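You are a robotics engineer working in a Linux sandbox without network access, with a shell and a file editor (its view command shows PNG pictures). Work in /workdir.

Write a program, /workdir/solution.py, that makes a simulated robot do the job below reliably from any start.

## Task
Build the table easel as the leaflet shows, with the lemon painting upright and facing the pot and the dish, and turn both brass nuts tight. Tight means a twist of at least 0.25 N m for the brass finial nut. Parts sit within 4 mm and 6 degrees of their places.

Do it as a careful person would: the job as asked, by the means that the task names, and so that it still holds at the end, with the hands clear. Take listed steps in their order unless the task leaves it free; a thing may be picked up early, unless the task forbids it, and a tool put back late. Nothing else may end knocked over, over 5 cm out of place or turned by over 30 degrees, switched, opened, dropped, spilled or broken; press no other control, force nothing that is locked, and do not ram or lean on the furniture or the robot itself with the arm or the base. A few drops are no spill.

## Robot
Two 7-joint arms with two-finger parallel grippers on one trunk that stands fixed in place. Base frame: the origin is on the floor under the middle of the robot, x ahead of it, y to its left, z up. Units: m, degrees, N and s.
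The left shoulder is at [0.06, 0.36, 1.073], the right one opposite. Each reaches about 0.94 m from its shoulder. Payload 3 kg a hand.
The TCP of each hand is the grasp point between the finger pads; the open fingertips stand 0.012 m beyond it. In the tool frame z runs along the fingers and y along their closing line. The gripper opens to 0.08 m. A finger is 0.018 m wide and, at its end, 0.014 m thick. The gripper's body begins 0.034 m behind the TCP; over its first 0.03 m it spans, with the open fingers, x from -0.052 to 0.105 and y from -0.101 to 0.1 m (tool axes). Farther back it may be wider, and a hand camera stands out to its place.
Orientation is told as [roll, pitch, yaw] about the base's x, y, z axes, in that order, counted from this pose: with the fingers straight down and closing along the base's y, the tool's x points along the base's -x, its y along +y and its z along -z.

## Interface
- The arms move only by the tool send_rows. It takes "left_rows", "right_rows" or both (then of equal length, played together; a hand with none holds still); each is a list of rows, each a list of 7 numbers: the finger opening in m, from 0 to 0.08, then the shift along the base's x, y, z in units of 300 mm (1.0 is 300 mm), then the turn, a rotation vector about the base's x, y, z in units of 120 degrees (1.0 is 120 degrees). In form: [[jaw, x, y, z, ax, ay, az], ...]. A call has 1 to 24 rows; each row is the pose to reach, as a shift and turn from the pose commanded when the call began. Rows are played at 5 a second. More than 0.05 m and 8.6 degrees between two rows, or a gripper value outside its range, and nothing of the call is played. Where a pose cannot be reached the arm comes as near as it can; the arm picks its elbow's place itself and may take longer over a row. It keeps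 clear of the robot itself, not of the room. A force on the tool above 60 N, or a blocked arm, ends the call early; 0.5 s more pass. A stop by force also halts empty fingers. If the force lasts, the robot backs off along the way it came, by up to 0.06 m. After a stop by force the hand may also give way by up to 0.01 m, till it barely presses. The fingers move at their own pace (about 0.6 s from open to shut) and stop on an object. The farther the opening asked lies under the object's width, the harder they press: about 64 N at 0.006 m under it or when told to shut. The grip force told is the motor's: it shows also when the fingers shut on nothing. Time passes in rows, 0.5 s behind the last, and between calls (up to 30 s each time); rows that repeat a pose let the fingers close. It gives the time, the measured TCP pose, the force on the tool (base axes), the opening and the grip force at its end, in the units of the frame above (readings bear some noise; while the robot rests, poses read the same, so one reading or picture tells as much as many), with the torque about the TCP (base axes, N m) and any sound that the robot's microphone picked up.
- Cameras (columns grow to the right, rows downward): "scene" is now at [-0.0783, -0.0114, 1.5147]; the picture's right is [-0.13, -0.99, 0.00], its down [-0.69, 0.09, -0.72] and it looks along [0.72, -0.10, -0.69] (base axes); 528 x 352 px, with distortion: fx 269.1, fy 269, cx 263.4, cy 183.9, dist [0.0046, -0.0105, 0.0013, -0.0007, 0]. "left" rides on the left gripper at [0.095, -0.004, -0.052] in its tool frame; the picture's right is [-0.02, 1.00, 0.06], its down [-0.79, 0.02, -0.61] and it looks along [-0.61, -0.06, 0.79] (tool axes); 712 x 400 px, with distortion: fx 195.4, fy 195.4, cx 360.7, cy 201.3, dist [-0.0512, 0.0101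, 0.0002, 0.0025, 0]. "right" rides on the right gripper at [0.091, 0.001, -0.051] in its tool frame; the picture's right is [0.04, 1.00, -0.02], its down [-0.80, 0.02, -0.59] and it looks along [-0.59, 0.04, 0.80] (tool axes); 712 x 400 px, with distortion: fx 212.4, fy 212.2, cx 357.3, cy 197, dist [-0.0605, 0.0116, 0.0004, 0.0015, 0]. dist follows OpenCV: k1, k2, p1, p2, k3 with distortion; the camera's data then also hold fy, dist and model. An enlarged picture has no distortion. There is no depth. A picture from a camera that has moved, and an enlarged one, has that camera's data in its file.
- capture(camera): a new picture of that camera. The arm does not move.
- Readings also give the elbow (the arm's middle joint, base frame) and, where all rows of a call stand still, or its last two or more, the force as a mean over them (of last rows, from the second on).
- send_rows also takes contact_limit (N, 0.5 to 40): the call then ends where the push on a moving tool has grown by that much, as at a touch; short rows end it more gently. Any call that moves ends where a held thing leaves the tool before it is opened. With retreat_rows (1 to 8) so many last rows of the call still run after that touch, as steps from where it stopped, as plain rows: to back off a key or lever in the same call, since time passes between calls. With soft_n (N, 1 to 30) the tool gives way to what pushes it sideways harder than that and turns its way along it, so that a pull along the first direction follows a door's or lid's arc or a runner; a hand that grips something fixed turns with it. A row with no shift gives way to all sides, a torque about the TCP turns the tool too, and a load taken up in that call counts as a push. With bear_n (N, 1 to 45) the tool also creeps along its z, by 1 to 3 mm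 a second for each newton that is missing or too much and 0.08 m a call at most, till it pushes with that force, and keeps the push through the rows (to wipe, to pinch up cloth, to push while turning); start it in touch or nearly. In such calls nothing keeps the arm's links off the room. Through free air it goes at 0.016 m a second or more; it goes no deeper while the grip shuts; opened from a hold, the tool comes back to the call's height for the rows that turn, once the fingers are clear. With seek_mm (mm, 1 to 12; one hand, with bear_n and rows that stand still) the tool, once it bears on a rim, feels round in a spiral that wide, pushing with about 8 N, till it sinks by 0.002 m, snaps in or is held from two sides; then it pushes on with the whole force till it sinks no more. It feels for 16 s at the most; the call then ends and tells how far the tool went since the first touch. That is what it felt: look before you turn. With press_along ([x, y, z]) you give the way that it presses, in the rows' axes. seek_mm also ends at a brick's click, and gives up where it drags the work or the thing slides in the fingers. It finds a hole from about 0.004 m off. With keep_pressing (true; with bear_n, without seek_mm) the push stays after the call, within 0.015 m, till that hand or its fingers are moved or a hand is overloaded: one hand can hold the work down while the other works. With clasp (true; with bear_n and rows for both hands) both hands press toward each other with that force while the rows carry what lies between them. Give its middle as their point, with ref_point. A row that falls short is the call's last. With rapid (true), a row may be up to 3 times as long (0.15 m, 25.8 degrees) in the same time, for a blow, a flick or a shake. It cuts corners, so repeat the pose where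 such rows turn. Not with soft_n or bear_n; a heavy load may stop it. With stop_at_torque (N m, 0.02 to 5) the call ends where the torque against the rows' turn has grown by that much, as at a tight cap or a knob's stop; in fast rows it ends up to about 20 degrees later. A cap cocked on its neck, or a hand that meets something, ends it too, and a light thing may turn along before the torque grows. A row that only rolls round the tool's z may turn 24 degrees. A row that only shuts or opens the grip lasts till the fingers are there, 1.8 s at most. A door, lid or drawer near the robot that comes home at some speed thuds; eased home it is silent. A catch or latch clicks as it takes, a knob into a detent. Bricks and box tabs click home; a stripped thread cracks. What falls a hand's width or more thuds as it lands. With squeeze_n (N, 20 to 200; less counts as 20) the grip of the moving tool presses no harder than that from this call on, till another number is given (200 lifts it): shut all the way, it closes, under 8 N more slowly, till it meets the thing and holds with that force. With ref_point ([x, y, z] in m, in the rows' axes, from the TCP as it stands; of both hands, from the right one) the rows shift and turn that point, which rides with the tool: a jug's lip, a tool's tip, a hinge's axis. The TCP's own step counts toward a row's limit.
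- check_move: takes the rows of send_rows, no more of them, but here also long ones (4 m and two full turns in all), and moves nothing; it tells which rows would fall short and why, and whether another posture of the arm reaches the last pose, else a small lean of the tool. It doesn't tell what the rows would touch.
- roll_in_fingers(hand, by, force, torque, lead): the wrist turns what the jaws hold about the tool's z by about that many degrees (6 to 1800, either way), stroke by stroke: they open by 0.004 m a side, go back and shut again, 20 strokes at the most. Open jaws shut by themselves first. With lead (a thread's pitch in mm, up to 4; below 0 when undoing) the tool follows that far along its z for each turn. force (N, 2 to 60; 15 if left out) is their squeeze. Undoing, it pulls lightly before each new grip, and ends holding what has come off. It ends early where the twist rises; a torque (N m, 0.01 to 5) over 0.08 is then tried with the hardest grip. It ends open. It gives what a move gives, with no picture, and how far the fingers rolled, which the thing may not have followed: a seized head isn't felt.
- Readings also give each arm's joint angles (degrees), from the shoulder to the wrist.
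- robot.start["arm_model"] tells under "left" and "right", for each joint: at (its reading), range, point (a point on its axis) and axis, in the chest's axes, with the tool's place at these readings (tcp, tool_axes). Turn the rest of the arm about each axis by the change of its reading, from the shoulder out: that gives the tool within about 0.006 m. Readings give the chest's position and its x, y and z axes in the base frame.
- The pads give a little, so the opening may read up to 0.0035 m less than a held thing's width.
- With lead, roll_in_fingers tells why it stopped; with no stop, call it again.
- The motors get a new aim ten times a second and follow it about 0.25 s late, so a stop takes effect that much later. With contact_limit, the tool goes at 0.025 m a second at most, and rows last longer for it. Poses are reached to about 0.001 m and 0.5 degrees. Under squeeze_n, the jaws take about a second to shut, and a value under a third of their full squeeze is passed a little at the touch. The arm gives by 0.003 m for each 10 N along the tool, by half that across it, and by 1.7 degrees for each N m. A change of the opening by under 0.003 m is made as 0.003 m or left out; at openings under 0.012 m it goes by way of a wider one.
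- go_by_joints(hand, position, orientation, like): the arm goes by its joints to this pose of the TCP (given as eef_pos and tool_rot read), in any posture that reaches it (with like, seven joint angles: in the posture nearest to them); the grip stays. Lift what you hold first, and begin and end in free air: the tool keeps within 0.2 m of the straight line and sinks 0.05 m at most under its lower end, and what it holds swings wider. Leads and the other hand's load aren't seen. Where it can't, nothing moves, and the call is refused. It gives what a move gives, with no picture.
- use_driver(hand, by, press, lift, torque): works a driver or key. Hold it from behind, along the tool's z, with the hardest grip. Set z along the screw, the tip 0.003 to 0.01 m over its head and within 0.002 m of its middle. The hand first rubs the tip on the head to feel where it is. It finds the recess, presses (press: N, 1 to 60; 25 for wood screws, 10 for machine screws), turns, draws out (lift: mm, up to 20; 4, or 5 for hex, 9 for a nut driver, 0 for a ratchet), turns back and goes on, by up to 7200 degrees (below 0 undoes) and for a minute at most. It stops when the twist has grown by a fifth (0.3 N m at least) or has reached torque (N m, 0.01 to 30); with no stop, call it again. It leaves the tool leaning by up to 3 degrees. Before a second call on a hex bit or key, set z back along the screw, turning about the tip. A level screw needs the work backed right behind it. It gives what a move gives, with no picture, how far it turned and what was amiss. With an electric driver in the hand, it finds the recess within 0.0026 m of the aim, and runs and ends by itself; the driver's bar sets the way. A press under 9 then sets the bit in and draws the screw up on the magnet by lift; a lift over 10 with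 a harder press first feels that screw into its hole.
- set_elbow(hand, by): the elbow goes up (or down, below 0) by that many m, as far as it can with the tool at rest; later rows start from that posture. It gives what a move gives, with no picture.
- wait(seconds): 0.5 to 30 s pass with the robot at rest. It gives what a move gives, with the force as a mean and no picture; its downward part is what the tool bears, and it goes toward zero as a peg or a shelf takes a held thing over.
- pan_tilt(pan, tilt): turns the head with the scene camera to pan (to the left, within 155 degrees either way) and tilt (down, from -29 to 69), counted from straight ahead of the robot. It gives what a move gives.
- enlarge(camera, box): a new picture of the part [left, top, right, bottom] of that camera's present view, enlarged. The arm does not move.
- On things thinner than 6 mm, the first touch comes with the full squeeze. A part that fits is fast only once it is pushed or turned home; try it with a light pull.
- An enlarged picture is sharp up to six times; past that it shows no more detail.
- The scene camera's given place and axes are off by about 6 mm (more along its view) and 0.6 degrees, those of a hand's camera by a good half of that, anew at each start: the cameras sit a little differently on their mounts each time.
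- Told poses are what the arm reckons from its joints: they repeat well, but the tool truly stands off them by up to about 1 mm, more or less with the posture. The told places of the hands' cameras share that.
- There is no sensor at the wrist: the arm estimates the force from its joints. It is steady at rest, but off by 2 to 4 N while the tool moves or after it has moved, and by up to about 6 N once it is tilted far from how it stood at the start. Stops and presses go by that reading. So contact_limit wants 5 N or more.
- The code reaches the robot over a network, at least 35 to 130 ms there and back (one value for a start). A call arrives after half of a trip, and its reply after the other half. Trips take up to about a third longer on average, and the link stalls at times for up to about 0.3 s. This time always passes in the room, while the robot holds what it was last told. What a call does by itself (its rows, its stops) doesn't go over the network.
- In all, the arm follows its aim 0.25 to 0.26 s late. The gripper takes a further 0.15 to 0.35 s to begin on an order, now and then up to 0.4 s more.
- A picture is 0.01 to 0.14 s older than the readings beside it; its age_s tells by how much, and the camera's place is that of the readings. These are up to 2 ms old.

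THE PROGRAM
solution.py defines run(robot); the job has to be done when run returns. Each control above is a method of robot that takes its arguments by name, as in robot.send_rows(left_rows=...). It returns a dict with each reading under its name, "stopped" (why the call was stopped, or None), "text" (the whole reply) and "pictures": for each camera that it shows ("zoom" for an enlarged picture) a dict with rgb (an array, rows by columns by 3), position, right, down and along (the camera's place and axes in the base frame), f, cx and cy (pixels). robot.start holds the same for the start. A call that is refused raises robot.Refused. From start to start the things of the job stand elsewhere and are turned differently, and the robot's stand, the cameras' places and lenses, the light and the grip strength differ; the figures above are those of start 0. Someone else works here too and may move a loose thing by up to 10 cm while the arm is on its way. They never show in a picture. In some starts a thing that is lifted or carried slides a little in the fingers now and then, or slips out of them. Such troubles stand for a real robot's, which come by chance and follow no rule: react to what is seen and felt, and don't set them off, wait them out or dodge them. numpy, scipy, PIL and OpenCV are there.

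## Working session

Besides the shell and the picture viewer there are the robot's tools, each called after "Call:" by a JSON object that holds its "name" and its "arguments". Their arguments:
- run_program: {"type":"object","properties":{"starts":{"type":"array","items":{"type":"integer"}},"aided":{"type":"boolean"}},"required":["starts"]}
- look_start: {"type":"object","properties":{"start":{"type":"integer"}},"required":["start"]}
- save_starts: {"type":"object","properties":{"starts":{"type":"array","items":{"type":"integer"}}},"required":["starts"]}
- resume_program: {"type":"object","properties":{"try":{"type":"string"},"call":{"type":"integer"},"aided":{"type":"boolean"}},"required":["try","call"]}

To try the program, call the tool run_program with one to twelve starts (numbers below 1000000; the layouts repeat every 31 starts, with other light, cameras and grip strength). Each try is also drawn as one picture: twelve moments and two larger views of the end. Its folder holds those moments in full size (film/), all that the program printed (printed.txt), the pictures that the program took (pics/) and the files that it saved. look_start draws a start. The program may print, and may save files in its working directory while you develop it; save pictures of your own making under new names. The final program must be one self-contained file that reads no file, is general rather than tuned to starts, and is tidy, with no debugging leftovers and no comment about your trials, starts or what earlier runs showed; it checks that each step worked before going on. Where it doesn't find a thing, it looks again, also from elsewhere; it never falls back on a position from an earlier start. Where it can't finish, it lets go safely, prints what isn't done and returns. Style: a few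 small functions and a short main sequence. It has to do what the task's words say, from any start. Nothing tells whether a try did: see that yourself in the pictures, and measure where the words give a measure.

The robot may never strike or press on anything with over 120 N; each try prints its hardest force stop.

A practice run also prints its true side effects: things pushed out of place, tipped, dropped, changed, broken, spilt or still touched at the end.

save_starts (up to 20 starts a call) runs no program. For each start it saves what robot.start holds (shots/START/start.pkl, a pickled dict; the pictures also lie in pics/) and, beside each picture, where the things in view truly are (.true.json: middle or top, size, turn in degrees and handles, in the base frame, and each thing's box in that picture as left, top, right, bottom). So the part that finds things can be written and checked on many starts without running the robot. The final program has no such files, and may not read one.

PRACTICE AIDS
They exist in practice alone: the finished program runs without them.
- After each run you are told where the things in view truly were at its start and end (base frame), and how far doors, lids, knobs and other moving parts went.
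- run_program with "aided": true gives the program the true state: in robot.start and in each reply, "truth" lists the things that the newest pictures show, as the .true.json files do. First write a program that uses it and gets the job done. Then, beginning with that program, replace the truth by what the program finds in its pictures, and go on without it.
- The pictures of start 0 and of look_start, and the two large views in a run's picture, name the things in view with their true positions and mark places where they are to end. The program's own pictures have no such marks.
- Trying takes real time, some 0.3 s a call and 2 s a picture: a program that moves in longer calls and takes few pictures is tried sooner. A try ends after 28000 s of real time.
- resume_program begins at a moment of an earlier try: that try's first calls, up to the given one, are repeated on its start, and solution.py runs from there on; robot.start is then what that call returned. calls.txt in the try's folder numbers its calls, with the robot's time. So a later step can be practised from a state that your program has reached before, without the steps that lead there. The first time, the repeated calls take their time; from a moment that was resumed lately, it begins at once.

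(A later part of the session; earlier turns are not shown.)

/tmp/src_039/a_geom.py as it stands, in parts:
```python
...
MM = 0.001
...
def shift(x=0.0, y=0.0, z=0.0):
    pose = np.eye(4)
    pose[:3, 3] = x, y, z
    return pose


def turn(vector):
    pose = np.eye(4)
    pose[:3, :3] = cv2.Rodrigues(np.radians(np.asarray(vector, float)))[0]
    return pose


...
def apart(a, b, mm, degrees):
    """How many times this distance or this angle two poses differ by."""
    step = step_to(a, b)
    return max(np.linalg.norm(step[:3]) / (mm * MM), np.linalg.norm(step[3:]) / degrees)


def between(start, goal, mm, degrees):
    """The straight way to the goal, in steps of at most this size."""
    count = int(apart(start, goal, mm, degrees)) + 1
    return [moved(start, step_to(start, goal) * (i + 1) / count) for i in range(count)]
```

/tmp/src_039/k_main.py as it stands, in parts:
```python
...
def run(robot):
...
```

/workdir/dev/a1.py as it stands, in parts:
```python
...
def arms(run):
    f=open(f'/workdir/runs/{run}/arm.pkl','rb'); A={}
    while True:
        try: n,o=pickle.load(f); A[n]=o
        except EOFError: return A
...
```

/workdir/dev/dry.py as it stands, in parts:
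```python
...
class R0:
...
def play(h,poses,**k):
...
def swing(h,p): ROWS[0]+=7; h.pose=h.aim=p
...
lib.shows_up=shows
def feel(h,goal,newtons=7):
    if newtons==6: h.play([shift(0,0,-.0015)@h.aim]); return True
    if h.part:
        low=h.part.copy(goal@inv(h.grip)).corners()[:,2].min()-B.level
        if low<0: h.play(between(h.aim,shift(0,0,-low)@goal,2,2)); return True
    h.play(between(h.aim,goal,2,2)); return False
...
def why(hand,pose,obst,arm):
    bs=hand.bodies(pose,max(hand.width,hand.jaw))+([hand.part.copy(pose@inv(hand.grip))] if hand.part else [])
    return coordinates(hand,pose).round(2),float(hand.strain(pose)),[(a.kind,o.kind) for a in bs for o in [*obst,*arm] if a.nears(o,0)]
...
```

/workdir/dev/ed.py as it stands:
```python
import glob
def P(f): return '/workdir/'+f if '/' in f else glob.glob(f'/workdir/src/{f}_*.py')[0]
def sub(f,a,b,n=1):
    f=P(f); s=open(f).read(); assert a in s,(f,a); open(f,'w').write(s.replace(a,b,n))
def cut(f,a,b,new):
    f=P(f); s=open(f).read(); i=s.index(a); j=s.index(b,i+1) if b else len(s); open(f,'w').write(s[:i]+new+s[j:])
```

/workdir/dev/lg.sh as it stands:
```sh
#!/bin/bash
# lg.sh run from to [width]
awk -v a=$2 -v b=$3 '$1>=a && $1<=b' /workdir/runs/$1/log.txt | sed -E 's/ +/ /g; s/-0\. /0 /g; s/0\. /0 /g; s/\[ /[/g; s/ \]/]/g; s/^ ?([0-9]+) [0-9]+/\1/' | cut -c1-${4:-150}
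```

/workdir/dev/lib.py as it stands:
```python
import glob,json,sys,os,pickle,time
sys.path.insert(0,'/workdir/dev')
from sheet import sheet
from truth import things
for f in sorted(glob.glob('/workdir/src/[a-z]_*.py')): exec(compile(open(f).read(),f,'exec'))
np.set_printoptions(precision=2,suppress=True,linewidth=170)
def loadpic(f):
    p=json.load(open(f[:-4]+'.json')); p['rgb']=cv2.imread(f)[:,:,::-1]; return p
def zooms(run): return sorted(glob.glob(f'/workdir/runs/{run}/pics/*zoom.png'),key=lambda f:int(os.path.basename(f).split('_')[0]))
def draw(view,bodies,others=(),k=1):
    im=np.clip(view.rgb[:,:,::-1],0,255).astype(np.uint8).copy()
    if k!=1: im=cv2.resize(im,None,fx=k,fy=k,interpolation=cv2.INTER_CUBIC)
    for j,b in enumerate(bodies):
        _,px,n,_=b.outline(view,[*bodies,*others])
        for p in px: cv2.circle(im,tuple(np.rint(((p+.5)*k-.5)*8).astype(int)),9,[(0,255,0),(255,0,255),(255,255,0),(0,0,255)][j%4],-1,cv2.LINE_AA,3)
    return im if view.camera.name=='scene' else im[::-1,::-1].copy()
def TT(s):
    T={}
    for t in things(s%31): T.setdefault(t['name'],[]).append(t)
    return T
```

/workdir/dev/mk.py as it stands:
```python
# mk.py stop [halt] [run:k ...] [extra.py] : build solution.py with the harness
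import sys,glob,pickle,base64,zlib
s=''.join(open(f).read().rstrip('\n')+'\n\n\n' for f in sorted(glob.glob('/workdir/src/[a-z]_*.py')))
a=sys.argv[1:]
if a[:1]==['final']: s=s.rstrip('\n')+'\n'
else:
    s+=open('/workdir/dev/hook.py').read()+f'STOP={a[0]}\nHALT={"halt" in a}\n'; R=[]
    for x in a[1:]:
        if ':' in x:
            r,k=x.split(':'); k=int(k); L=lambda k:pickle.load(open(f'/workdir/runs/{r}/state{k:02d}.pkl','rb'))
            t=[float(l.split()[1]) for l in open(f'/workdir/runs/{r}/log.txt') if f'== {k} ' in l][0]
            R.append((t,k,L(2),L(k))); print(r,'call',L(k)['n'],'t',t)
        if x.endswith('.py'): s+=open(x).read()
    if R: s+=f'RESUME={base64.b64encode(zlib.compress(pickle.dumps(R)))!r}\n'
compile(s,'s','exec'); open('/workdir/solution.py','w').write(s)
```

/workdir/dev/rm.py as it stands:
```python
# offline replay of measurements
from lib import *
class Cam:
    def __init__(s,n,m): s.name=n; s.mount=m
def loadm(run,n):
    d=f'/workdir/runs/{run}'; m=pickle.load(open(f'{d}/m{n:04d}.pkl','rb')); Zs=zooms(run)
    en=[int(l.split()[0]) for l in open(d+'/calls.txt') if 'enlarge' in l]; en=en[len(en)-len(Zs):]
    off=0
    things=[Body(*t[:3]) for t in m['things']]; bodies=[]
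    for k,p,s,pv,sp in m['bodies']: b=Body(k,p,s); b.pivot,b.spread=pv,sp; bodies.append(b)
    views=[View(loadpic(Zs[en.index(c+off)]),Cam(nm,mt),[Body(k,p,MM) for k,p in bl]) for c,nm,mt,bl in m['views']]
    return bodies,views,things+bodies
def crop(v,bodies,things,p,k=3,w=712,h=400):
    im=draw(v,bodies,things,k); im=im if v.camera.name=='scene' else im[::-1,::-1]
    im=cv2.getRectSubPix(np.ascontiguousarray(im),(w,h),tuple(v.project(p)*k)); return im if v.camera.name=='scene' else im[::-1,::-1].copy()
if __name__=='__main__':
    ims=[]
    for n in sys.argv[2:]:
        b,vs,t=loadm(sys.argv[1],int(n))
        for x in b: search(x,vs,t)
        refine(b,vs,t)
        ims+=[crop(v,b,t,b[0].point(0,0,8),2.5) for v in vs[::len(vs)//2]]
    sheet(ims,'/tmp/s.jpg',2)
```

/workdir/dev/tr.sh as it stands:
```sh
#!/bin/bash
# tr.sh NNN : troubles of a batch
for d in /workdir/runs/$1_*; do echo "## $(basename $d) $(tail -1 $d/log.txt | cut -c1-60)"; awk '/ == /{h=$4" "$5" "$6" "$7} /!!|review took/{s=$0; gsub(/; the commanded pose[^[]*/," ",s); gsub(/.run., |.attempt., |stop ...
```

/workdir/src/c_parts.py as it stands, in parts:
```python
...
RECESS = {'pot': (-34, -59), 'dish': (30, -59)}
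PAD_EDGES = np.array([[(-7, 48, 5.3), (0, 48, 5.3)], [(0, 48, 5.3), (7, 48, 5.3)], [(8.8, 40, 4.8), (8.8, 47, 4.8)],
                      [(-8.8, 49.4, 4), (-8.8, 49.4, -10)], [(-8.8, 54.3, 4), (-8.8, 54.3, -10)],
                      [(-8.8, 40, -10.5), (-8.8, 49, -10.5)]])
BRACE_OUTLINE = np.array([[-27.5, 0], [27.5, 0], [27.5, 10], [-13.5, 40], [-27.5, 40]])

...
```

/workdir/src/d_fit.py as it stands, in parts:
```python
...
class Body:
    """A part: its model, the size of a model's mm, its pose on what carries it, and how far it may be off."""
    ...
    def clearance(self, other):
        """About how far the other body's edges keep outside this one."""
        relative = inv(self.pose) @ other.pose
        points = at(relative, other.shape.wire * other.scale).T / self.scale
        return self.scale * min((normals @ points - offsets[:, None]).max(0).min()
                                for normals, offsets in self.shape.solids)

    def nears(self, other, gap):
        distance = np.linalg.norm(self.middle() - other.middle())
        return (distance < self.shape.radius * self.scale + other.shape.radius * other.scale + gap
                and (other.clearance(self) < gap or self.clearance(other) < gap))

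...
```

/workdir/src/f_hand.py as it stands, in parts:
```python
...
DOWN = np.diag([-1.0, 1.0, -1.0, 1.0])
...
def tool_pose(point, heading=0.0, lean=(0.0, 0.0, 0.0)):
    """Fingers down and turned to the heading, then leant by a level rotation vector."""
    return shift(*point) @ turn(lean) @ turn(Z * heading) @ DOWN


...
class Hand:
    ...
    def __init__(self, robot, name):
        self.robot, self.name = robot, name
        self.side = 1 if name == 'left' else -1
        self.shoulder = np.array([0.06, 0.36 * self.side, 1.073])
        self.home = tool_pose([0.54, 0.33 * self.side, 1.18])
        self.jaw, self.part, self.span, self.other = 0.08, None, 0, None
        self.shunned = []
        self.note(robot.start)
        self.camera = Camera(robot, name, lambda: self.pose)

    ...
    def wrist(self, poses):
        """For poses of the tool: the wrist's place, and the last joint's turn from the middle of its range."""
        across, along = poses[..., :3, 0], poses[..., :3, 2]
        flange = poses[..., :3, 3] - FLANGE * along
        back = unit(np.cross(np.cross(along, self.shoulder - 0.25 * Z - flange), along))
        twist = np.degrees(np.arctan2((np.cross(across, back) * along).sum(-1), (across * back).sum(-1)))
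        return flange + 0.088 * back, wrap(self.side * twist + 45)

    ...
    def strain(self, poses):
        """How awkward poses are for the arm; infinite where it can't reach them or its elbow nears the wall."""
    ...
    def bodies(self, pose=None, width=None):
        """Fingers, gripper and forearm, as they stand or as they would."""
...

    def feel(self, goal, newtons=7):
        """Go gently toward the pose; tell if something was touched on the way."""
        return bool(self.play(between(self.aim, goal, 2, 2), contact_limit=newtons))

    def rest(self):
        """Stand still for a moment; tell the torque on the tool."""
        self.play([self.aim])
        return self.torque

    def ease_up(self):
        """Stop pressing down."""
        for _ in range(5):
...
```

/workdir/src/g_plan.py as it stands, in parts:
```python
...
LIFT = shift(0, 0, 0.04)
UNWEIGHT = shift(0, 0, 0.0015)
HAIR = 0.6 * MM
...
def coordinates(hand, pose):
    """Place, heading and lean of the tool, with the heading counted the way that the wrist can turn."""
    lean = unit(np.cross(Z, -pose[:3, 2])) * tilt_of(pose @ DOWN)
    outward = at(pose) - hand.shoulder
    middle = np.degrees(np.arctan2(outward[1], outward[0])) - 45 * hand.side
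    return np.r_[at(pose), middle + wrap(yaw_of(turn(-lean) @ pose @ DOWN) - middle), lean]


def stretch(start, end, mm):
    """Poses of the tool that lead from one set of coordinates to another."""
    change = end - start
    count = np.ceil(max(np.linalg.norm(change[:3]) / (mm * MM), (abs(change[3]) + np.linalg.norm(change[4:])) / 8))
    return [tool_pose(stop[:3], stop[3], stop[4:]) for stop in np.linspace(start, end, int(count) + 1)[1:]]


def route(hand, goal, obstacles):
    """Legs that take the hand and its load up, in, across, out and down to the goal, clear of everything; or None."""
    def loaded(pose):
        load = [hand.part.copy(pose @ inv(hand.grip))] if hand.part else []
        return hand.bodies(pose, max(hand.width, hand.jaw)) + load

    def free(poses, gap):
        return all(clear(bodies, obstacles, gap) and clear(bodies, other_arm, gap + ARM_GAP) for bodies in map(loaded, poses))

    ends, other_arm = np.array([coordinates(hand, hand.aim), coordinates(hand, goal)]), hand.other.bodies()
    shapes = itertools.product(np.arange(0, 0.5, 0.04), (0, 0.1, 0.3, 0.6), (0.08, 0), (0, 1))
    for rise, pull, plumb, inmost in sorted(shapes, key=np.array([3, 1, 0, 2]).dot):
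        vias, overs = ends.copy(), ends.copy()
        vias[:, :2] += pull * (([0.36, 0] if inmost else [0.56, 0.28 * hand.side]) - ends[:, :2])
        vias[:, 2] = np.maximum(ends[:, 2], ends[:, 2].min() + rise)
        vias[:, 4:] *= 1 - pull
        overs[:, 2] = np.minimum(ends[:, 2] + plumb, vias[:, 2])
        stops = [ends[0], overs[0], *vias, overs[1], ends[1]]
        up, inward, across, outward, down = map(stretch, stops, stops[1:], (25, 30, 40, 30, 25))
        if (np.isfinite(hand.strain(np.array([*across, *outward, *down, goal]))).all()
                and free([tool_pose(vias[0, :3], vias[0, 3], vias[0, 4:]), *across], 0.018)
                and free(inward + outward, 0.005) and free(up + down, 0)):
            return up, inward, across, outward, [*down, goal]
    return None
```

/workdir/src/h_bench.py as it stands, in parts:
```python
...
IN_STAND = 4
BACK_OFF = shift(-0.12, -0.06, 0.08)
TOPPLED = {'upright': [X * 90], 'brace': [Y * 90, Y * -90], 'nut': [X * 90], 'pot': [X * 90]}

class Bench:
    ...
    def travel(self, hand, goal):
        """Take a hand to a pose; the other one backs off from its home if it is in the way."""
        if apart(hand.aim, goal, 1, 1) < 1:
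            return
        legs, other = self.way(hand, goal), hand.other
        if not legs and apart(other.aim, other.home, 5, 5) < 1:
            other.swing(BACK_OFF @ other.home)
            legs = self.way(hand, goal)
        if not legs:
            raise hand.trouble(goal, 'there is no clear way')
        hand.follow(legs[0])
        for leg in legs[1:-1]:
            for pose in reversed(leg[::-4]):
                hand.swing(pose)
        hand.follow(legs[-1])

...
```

```bash
cd /workdir; dev/tr.sh 040; for r in runs/040_*; do grep -hE 'seat|scale|grip' $r/log.txt | sed -E 's/ +/ /g' | cut -c1-150; grep -h GAUGE $r/log.txt | sed -E 's/.*GAUGE (.)\w+ (..)\w+ \S+/\1\2/; s/ +/ /g' | tr '\n' ' '; echo; done
```

```text
## 040_start129  199   273 END elb 0.3879 real 297 cpu 35
[1 survey real 4] 97 116 !! right hand: there is no clear way [<module>, travel]
[2 slide_base real 187] 167 226 !! left hand: row 24 (left hand): the force on the tool passed its limit at 60 N (the readings are from after the stop) [slide_base, follow]
## 040_start132  162   210 END elb 0.3831 real 241 cpu 26
[1 survey real 4] 88 101 !! right hand: there is no clear way [<module>, travel]
   88 101 !! right hand: there is no clear way [<module>, travel]
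   93 105 !! right hand: there is no clear way [<module>, travel]
## 040_start133  149   207 END elb 0.383 real 242 cpu 30
[1 survey real 4] 48 58 !! left hand: there is no clear way [<module>, travel]
   48 58 !! left hand: there is no clear way [<module>, travel]
   59 77 !! left hand: there is no clear way [<module>, travel]
   59 77 !! left hand: there is no clear way [<module>, travel]
   65 91 !! right hand: there is no clear way [<module>, travel]
   65 91 !! right hand: there is no clear way [<module>, travel]
## 040_start134  242   300 END elb 0.3609 real 295 cpu 20
[2 slide_base real 158] 158 180 !! right hand: the fingers met something on their way to the peg [put_aside, lift, take, close_in]
## 040_start135  208   272 END elb 0.369 real 292 cpu 27
[1 survey real 4] 70 82 !! left hand: there is no clear way [<module>, travel]
   70 82 !! left hand: there is no clear way [<module>, travel]
[2 slide_base real 169] 144 166 review took 10 new [(rail, array([761.3, 343.6, 749.9]), 0)] missing []
 10 6 seat left [-3.3 -2.1 -3.4 0. 0.1 0.1]
 11 6 seat right [ 2.7 -0.7 2.3 0. 0. -0. ]
 122 151 scale 0.9527294175868801 level 0.7385000182770405 [] basT[ 0.7 -0.4 1. ]t0 tab lea rac sta paiT[-0.5 -0.5 -0.2]t0 ledT[-0.3 -0.9 0.6]t0 claT[
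 138 175 grip right peg 18.0/18.7 [ 0. -15. 11.2] [-21.2 -7.1 -18.5 0. ] 34.0
 165 215 grip left base 15.4/16.2 [ -4.3 -58.4 6.1] [14.7 -0. 0.1 0. ] 34.1
 188 256 grip right base 15.4/16.2 [ -4.5 -58.6 6.5] [129.3 0.1 0.1 -0. ] 34.1
lle [ 0.3 -0.4 1.5] 1.0 lle [-0.4 -0.2 1.8] 1.0 lra [ 0.2 -0.4 0.6] 1.0 lra [-0.6 -0.1 1.2] 1.0 lba [-0.3 -0.1 1. ] 1.0 lba [0.3 0.1 1.1] 0.99 rdi [-0.2 -0.2 0.4] 0.98 rdi [0.2 0.2 0.7] 0.96 rpo [-0.4 -0.4 0.8] 0.95 rba [-0.9 0. 0. ] 0.99 rba [ 0.2 -0.4 0.7] 1.0 
 10 8 seat left [-1. 3.8 5.9 -0. 0. 0.1]
 11 8 seat right [4.6 4.8 2.8 0.1 0.1 0. ]
 111 134 scale 0.9971067136615079 level 0.7458000182770406 [] basT[-0.4 -0. -0.1]t0 tab lea rac sta paiT[-0.6 -0.2 -0.1]t0 ledT[-1.1 -0.6 -0.1]t0 claT
 125 153 grip right nut 22.1/23.5 [-0. -0.1 14.7] [43.2 0. -0. 0. ] 43.3
 149 186 grip left base 15.6/17.0 [ -4.5 -59.1 5.9] [ 2. 0.1 -0.2 0. ] 42.8
lle [0.5 0. 1.5] 1.0 lle [-0.4 -0.6 1.5] 1.0 lra [-0.3 0.3 0.8] 1.0 lra [0.4 0.3 1.1] 1.0 lba [-0.5 0.6 1.8] 1.0 lba [0.7 0.1 1.6] 1.0 rpo [ 0. -0.8 1.6] 0.92 rba [-0.3 -0.1 1.4] 1.0 rba [-0.3 -0.5 1.6] 1.0 
 10 8 seat left [-1.9 2.4 1.3 -0. -0.1 -0.2]
 11 8 seat right [ 4.8 -0.8 -3.4 0. 0.1 0. ]
 98 129 scale 0.980643884307783 level 0.7364000913850357 [] basT[-0.8 0.1 0.2]t0 tab lea rac sta paiT[-0.8 -0.8 0.2]t0 ledT[-1.1 -0.7 0.2]t0 claT[-1.3
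 112 148 grip right nut 21.7/23.1 [ 0.3 0.1 14.5] [28.8 0.1 -0.2 0. ] 66.8
 136 185 grip left base 15.4/16.7 [ -5.1 -59.5 7.2] [18.5 1.6 -4.6 0. ] 67.0
lra [ 0.4 -0.2 1.4] 1.0 lra [-0.6 -0.9 1.7] 1.0 rpo [0.7 0.3 1.2] 0.91 rpo [-1.2 0.9 1.7] 0.96 rba [0.3 0.8 1.4] 1.0 rba [-0.7 0.3 1.4] 1.0 
 11 7 seat left [ 1.6 -2.4 -4.2 0. 0. 0. ]
 12 7 seat right [ 1.7 -1.7 -2.7 0.1 0. 0.1]
 132 145 scale 0.9376882127307782 level 0.7325000913850358 [] basT[-0.3 -0.7 0.8]t0 tab lea rac sta paiT[-1. -0.6 0. ]t0 ledT[-1.4 -1. -0. ]t0 claT[-1
 142 159 grip right nut 21.4/22.1 [-0. 0.1 14.7] [32.1 -0.1 -0.1 0. ] 36.0
 179 208 grip right peg 17.8/18.4 [ -0.1 -14.9 7.9] [171.1 -0.1 0.2 0. ] 36.6
 203 243 grip right peg 17.8/18.4 [ -0.5 -15.2 8. ] [168.5 0.1 -0.2 0. ] 36.2
 229 279 grip left base 15.1/15.9 [ -4.3 -58.6 6.7] [ 8.1 -0.1 0.1 0. ] 35.8
lle [ 0.5 -0.2 1.1] 1.0 lle [-0.5 -0.6 1.2] 1.0 lra [ 0.8 -0.4 0.2] 0.98 lra [-0.8 -0.5 0.4] 1.0 lba [-0.2 0. 0.6] 1.0 lba [-0.1 0.3 0.3] 0.98 rdi [ 0.1 -0.7 1.1] 0.95 rdi [0.7 0.8 1. ] 0.97 rpo [ 0.2 -0.2 1.5] 0.93 rpo [-0.2 1.1 1.7] 0.94 rba [-0.3 -0.3 1.3] 1.0 rba [0.3 0.1 1.7] 1.0 
 10 7 seat left [ 1.3 -0.1 -0.2 0. 0. -0. ]
 11 7 seat right [-0. 3.1 -1.8 0.1 0.1 0. ]
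 114 140 scale 0.9697232649398975 level 0.7497000731081066 [] basT[-0.3 0.2 0.4]t0 tab lea rac sta paiT[-0.3 -0.7 -0.3]t0 ledT[ 0.1 -0. 0.6]t0 claT[-0
 152 182 grip right nut 21.9/22.9 [-0.3 -0.2 14.3] [46.3 0. -0. 0. ] 46.3
 169 210 grip right peg 46.4/47.0 [0.1 2.1 8.3] [-17.4 0.1 0.2 -0. ] 46.5
 195 250 grip left base 15.4/16.5 [ -4.8 -59.2 5.7] [ 2.8 0. -0. 0. ] 46.2
lle [-0.5 0.5 1.1] 1.0 lle [ 0.2 -0.3 0.8] 1.0 lra [-48.1 -52.3 -2.9] 0.16 lra [-33.9 63. 0.6] 0.03 rdi [-0.3 -0.6 0.3] 1.0 rdi [0.8 0. 0. ] 0.98 rpo [-0.4 -0.2 1.2] 0.95 rpo [-0.2 0.2 1.2] 0.91 rba [-0.1 0.5 1.1] 1.0 rba [-0.3 -0.1 1. ] 1.0 
```

```bash
cd /workdir; dev/lg.sh 040_start129 160 192 170; dev/lg.sh 040_start134 150 180 170; cat dev/a1.py | head -12; cd dev; python - <<'E'
from a1 import *
for r in (129,132,133,135):
    A=arms(f'040_start{r}'); A=A.items() if isinstance(A,dict) else A
    print(r,[(n,a['left_elbow'][:2],np.round(a['left_eef_pos'],2).tolist()) for n,a in A if a['left_elbow'][1]>.372][:4])
E
```

```text
161 meas | bas [-0.9 0.3 0 0 0 0] a95T[-0.1 0 1.]t0
163 feel left False short [-0.7 0.2 0.2] F [0.3, 0.4, 2.2]
164 feel left True short [-0.6 0.3 -5.4] F [0.3, 1.1, 2.2]
165 grip left base 15.4/16.2 [-4.3 -58.4 6.1] [14.7 0 0.1 0] 34.1
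167 > send_rows stopped in row 24 (left hand): the force on the tool passed its limit at 60 N (the readings are from after the stop)
167 !! TROUBLE left hand: stopped in row 24 (left hand): the force on the tool passed its limit at 60 N (the readings are from after the stop); the commanded pose is now 
167 free_hands
184 meas | bas [-0.7 0.4 0 0 0 0] a100T[-0.2 -0.2 0.9]t0
186 feel right False short [-0.1 -0.1 0.3] F [1.9, -0.5, 0.4]
187 feel right True short [-0.1 0 -5.6] F [2.5, -1.3, 1.8]
188 grip right base 15.4/16.2 [-4.5 -58.6 6.5] [129.3 0.1 0.1 0] 34.1
150 feel right True short [-0.4 -0.2 -15.] F [0.4, -0.8, 2.9]
152 put_aside peg
156 meas | peg [-0.5 0.4 0 0 0 -0.1] a93T[-1. 0.2 0.8]t0
158 feel right True short [0 -0.2 -33.6] F [0.9, -1.0, 0.9]
158 !! TROUBLE right hand: the fingers met something on their way to the peg ['put_aside', 'lift', 'take', 'close_in']
158 free_hands
167 put_aside peg
175 meas | peg [1.9 -0.8 0 0 0 0] a95T[0.9 -0.6 0.8]t0
177 feel right False short [-0.1 -0.1 0.3] F [0.6, -1.8, 2.4]
178 feel right True short [-0.1 -0.1 -6.] F [-0.5, -2.5, 1.7]
179 grip right peg 17.8/18.4 [-0.1 -14.9 7.9] [171.1 -0.1 0.2 0] 36.6
from rm import *
def arms(run):
    f=open(f'/workdir/runs/{run}/arm.pkl','rb'); A={}
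    while True:
        try: n,o=pickle.load(f); A[n]=o
        except EOFError: return A
if __name__=='__main__':
    b,vs,t=loadm('025_start16',281); v=vs[1]
    arm=v.blinds[4:]; v.blinds=[]
    up=[x for x in t if x.kind=='upright']
    im=draw(v,[arm[2],arm[3],*up],[],2)
    cv2.imwrite('/tmp/s.jpg',im)
129 [(61, [0.3339, 0.3791], [0.75, 0.41, 0.82]), (62, [0.3352, 0.384], [0.75, 0.42, 0.82]), (63, [0.3352, 0.384], [0.75, 0.42, 0.82]), (65, [0.3351, 0.3861], [0.75, 0.42, 0.82])]
132 [(88, [-0.0391, 0.3831], [0.42, 0.27, 1.26]), (89, [-0.0379, 0.383], [0.42, 0.27, 1.26]), (90, [-0.0379, 0.383], [0.42, 0.27, 1.26]), (91, [-0.0379, 0.383], [0.42, 0.27, 1.26])]
133 [(60, [0.3051, 0.3738], [0.73, 0.34, 0.88]), (65, [-0.0392, 0.383], [0.42, 0.27, 1.26]), (66, [-0.0392, 0.383], [0.42, 0.27, 1.26]), (67, [-0.0382, 0.3829], [0.42, 0.27, 1.26])]
135 []
```

```bash
cd /workdir/dev; python - <<'E'
from a1 import *
A=arms('040_start129')
for n in range(165,171):
    if n in A: a=A[n]; print(n,[a['left_'+k] for k in ('eef_pos','tool_rot','ft_force','torque','width')])
A=arms('040_start134')
for n in range(153,161):
    if n in A: a=A[n]; print(n,[a['right_'+k] for k in ('eef_pos','tool_rot','ft_force','width','joint angles')])
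b,vs,t=loadm('040_start134',156)
a=A[158]; r,p,y=a['right_tool_rot']; tool=shift(*a['right_eef_pos'])@turn(Z*y)@turn(Y*p)@turn(X*r)@DOWN
for x in [Body('gripper',tool,MM)]+[Body('finger',tool@turn(Z*k)@shift(0,a['right_width']/2),MM) for k in (0,180)]:
    print(x.kind,[(o.kind,round(min(x.clearance(o),o.clearance(x))*1e3)) for o in t if x.nears(o,.03)])
E
sed -n 163,170p ../runs/040_start129/calls.txt | cut -c1-200; sed -n 156,160p ../runs/040_start134/calls.txt | cut -c1-200; grep -E '^ 158' ../runs/040_start134/log.txt | cut -c1-250; ls ../runs/040_start129/film
```

```text
165 [[0.62, 0.1, 0.7692], [0.0, 0.1, 14.7], [0.4, 2.2, 2.2], [-0.04, 0.09, 0.07], 0.0154]
166 [[0.55, 0.1314, 0.7692], [-0.1, -0.2, -17.5], [3.0, 0.0, -1.4], [-0.3, 0.17, 0.02], 0.0154]
167 [[0.5574, 0.1121, 0.7692], [-0.1, 0.2, -51.0], [-2.3, 1.5, 2.1], [0.01, 0.09, -0.1], 0.0154]
168 [[0.5574, 0.1121, 0.7693], [-0.1, 0.2, -51.0], [-0.1, 0.4, 2.1], [0.0, 0.03, -0.08], 0.0365]
169 [[0.5579, 0.112, 0.814], [-0.1, 0.2, -51.0], [0.7, 3.3, -1.2], [-0.24, 0.07, -0.12], 0.0365]
170 [[0.5532, 0.1717, 0.9142], [-0.1, -0.2, -37.0], [-0.6, -1.0, 1.2], [0.15, 0.01, -0.05], 0.0365]
153 [[0.5857, -0.2967, 0.7913], [0.0, -0.3, 17.3], [0.9, -2.0, 2.6], 0.0422, [7.5, 26.4, -0.5, 130.6, 0.7, 22.7, -11.0]]
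154 [[0.6351, -0.1714, 0.7909], [-0.2, 0.1, -8.7], [-0.9, -1.9, 1.6], 0.0422, [20.6, 35.0, -2.4, 113.9, 2.4, 31.4, 25.4]]
155 [[0.6358, -0.1714, 0.7912], [-0.2, 0.1, -8.7], [-0.5, -2.3, 1.0], 0.0799, [20.6, 35.1, -2.4, 113.7, 2.4, 31.4, 25.3]]
157 [[0.6348, -0.1716, 0.791], [-0.2, 0.1, -8.7], [0.6, -4.1, -0.5], 0.0324, [20.6, 35.0, -2.4, 113.9, 2.4, 31.3, 25.3]]
158 [[0.635, -0.1711, 0.7798], [-0.2, 0.1, -8.7], [0.9, -1.0, 0.9], 0.0324, [20.5, 36.5, -2.3, 113.5, 2.5, 30.3, 25.3]]
159 [[0.6277, -0.1822, 0.7798], [-0.1, 0.1, -8.7], [1.9, -0.1, 1.0], 0.0324, [19.8, 35.3, -2.3, 115.9, 2.6, 29.1, 24.4]]
160 [[0.6036, -0.2212, 0.8885], [0.0, 0.1, -6.6], [2.0, 0.1, -0.9], 0.0324, [-2.2, 18.3, 16.5, 124.7, -8.3, 38.1, 26.6]]
gripper []
finger [('base', 13), ('peg', 27)]
finger [('peg', 28), ('peg', 27)]
163 212.3 s send_rows
164 213.8 s send_rows
165 215.4 s send_rows
166 220.8 s send_rows
167 226.5 s send_rows
168 228.1 s send_rows
169 229.8 s send_rows
170 231.1 s go_by_joints
156 176.5 s enlarge
157 178.4 s send_rows
158 180.4 s send_rows
159 181.3 s go_by_joints
160 182.8 s go_by_joints
 158   180   feel right True short [ -0.   -0.2 -33.6] F [0.9, -1.0, 0.9]
 158   180 !! TROUBLE right hand: the fingers met something on their way to the peg ['put_aside', 'lift', 'take', 'close_in']
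 158   180  free_hands
00_0s.png
01_12s.png
02_29s.png
03_59s.png
04_78s.png
05_94s.png
06_123s.png
07_145s.png
08_172s.png
09_204s.png
10_241s.png
11_273s.png
```

```bash
cd /workdir/dev; python - <<'E'
from ed import *
cut('c','PAD_EDGES =','BRACE_OUTLINE =','''PAD_EDGES = np.array([[(-7, 48, 6.4), (0, 48, 6.4)], [(0, 48, 6.4), (7, 48, 6.4)], [(8.8, 40, 5.9), (8.8, 47, 5.9)],
                      [(-8.8, 49.4, 5), (-8.8, 49.4, -9)], [(-8.8, 54.3, 5), (-8.8, 54.3, -9)],
                      [(-8.8, 40, -9.4), (-8.8, 49, -9.4)]])
''')
sub('g',"UNWEIGHT = shift(0, 0, 0.0015)","UNWEIGHT = shift(0, 0, 0.0035)")
sub('h',"BACK_OFF = shift(-0.12, -0.06, 0.08)\n","")
sub('h',"other.swing(BACK_OFF @ other.home)","other.swing(other.retreat)")
sub('f',"        self.jaw, self.part, self.span","        self.retreat = tool_pose([0.42, 0.36 * self.side - 0.03, 1.26])\n        self.jaw, self.part, self.span")
cut('f','    def feel(','    def rest(','''    def feel(self, goal, newtons=7):
        """Go gently toward the pose; tell if something was touched. A light touch counts when it is felt twice."""
        for _ in range(4 if newtons < 15 else 1):
            before = self.pose
            if not self.play(between(self.aim, goal, 2, 2), contact_limit=newtons):
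                return False
            if apart(before, self.pose, 2, 5) < 1:
                break
        return True

''')
E
cat > d5.py <<'E'
import dry,lib
from dry import *
rt=lib.route
def route(h,goal,obs):
    r=rt(h,goal,obs)
    if not r:
        a,b=coordinates(h,h.aim),coordinates(h,goal)
        for z in (0.85,1.0,1.05):
            a[2]=b[2]=z
            print(z,[(round(float(h.strain(p)),1),round(float(h.wrist(p)[1])),{o.kind[:3] for x in h.bodies(p) for o in [*obs,*h.other.bodies()] if x.nears(o,.018)}) for p in stretch(a,b,40)[::2]])
        print(why(h,h.aim,obs,[]),why(h,goal,obs,[]))
        raise StopIteration
    return r
lib.route=route
for dry.S in map(int,sys.argv[1:]):
    try: lib.run(R0(st))
    except StopIteration: pass
E
python d5.py 10 | sed 's/, set()//g' | cut -c1-500
```

```text
0.85 [(1.4, -54, {'upr'}), (1.2, -61), (1.1, -68), (1.0, -75, {'upr'}), (1.0, -82), (1.0, -89, {'upr'}), (1.1, -97, {'upr'}), (1.3, -105, {'upr'}), (1.6, -113, {'upr'})]
1.0 [(1.4, -62), (1.2, -68), (1.1, -74), (1.0, -80), (1.0, -86), (1.0, -93), (1.1, -100), (1.3, -107), (1.6, -115)]
1.05 [(1.5, -65), (1.2, -70), (1.1, -75), (1.0, -81), (1.0, -87), (1.0, -94), (1.1, -101), (1.3, -108, {'gri'}), (1.6, -116)]
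(array([   0.57,    0.13,    0.79, -120.  ,   30.31,  -17.5 ,    0.  ]), 1.5548205989467776, []) (array([   0.59,   -0.17,    0.79, -210.  ,  -17.5 ,  -30.31,    0.  ]), 1.817753491715148, [])Traceback (most recent call last):
  File "/workdir/src/j_joint.py", line 92, in <genexpr>
    if not any(put_aside(bench, part, at(joint.pose()), next_hold=hold_at[part]) for part in parts):
               ~~~~~~~~~^^^^^^^^^^^^^^^^^^^^^^^^^^^^^^^^^^^^^^^^^^^^^^^^^^^^^^^^
  File "/workdir/src/i_handle.py", line 129, in put_aside
    set_down(bench, hold.hand, pose)
    ~~~~~~~~^^^^^^^^^^^^^^^^^^^^^^^^
  File "/workdir/src/i_handle.py", line 83, in set_down
    bench.travel(hand, LIFT @ pose @ hand.grip)
    ~~~~~~~~~~~~^^^^^^^^^^^^^^^^^^^^^^^^^^^^^^^
  File "/workdir/dev/dry.py", line 71, in travel
    try: tr(b,hand,goal)
         ~~^^^^^^^^^^^^^
  File "/workdir/src/h_bench.py", line 51, in travel
    legs, other = self.way(hand, goal), hand.other
                  ~~~~~~~~^^^^^^^^^^^^
  File "/workdir/src/h_bench.py", line 45, in way
    return route(hand, goal, self.besides(hand.part))
  File "/workdir/dev/d5.py", line 12, in route
    raise StopIteration
StopIteration

The above exception was the direct cause of the following exception:

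Traceback (most recent call last):
  File "/workdir/dev/d5.py", line 16, in <module>
    try: lib.run(R0(st))
         ~~~~~~~^^^^^^^^
  File "/workdir/src/k_main.py", line 53, in run
    attempt(bench, fit, *step)
    ~~~~~~~^^^^^^^^^^^^^^^^^^^
  File "/workdir/dev/dry.py", line 77, in attempt
    step(b,*a)
    ~~~~^^^^^^
  File "/workdir/src/j_joint.py", line 354, in fit
    hand = fetch(bench, joint)
  File "/workdir/src/j_joint.py", line 92, in fetch
    if not any(put_aside(bench, part, at(joint.pose()), next_hold=hold_at[part]) for part in parts):
           ~~~^^^^^^^^^^^^^^^^^^^^^^^^^^^^^^^^^^^^^^^^^^^^^^^^^^^^^^^^^^^^^^^^^^^^^^^^^^^^^^^^^^^^^
RuntimeError: generator raised StopIteration
```

```bash
cd /workdir/dev; python - <<'E'
from ed import *
sub('g',"(0.08, 0), (0, 1))","(0.08, 0, 0.4), (0, 1))")
sub('dev/d5.py',"        raise StopIteration\n","""        for e in (h.aim,goal): print([(round(float(h.strain(p)),1),{x.kind[:3]+o.kind[:3] for x in h.bodies(p) for o in [*obs,*h.other.bodies()] if x.nears(o,.005 if o in obs else .03)}) for p in [shift(0,0,z)@e for z in np.arange(0,.3,.03)]])
""")
sub('dev/d5.py',"    except StopIteration: pass\n","    except StopIteration: pass\n    print(*[o[:30] for o in OUT[-25:]])\n")
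E
python d5.py 10 | sed 's/, set()//g' | cut -c1-500 | tail -8
```

```text
0.85 [(1.3, 96), (0.8, 87), (0.5, 76), (0.2, 66), (0.1, 54)]
1.0 [(1.3, 91, {'for'}), (0.8, 83, {'for'}), (0.4, 74, {'for'}), (0.2, 64), (0.1, 54)]
1.05 [(1.3, 89, {'for'}), (0.8, 81, {'for'}), (0.4, 73, {'for'}), (0.2, 64), (0.1, 54)]
(array([  0.59,   0.06,   0.85, -13.  ,  -7.87, -34.1 ,   0.  ]), 1.5387997479497575, []) (array([ 0.54, -0.33,  1.18,  0.  ,  0.  , -0.  ,  0.  ]), 0.04644083593749336, [])
[(1.5), (1.5), (1.5, {'grifor'}), (1.5, {'grigri', 'forfor', 'grifor'}), (1.5, {'grigri', 'forfor', 'grifor'}), (1.5, {'forfor', 'grifor'}), (1.5, {'fingri', 'forfor', 'grifor'}), (1.5, {'forfor', 'grifor'}), (1.5, {'forfor', 'grifor', 'finfor'}), (1.5, {'forfor', 'grifor', 'finfor'})]
[(0.0), (0.0), (0.0), (0.0), (0.0), (0.0), (0.0), (0.0), (0.3), (1.8)]
Rbr25 Lba0 [0.64 -0.02 -103] Lpe35 Rpe35 Lup10 !gr-upright Rpe0 Lpe35 Rup10 !gr-upright Lle0 Rle52 Lpa0 Lcl5 Lra0 Rnu5 Lnu0 Rcl48 Rnu0 Lcl48 Lba5 [0.71 -0.02 -82] Rdi5 Rpo5
```

```bash
cd /workdir/dev; python mk.py 99
```

```text
(no output)
```

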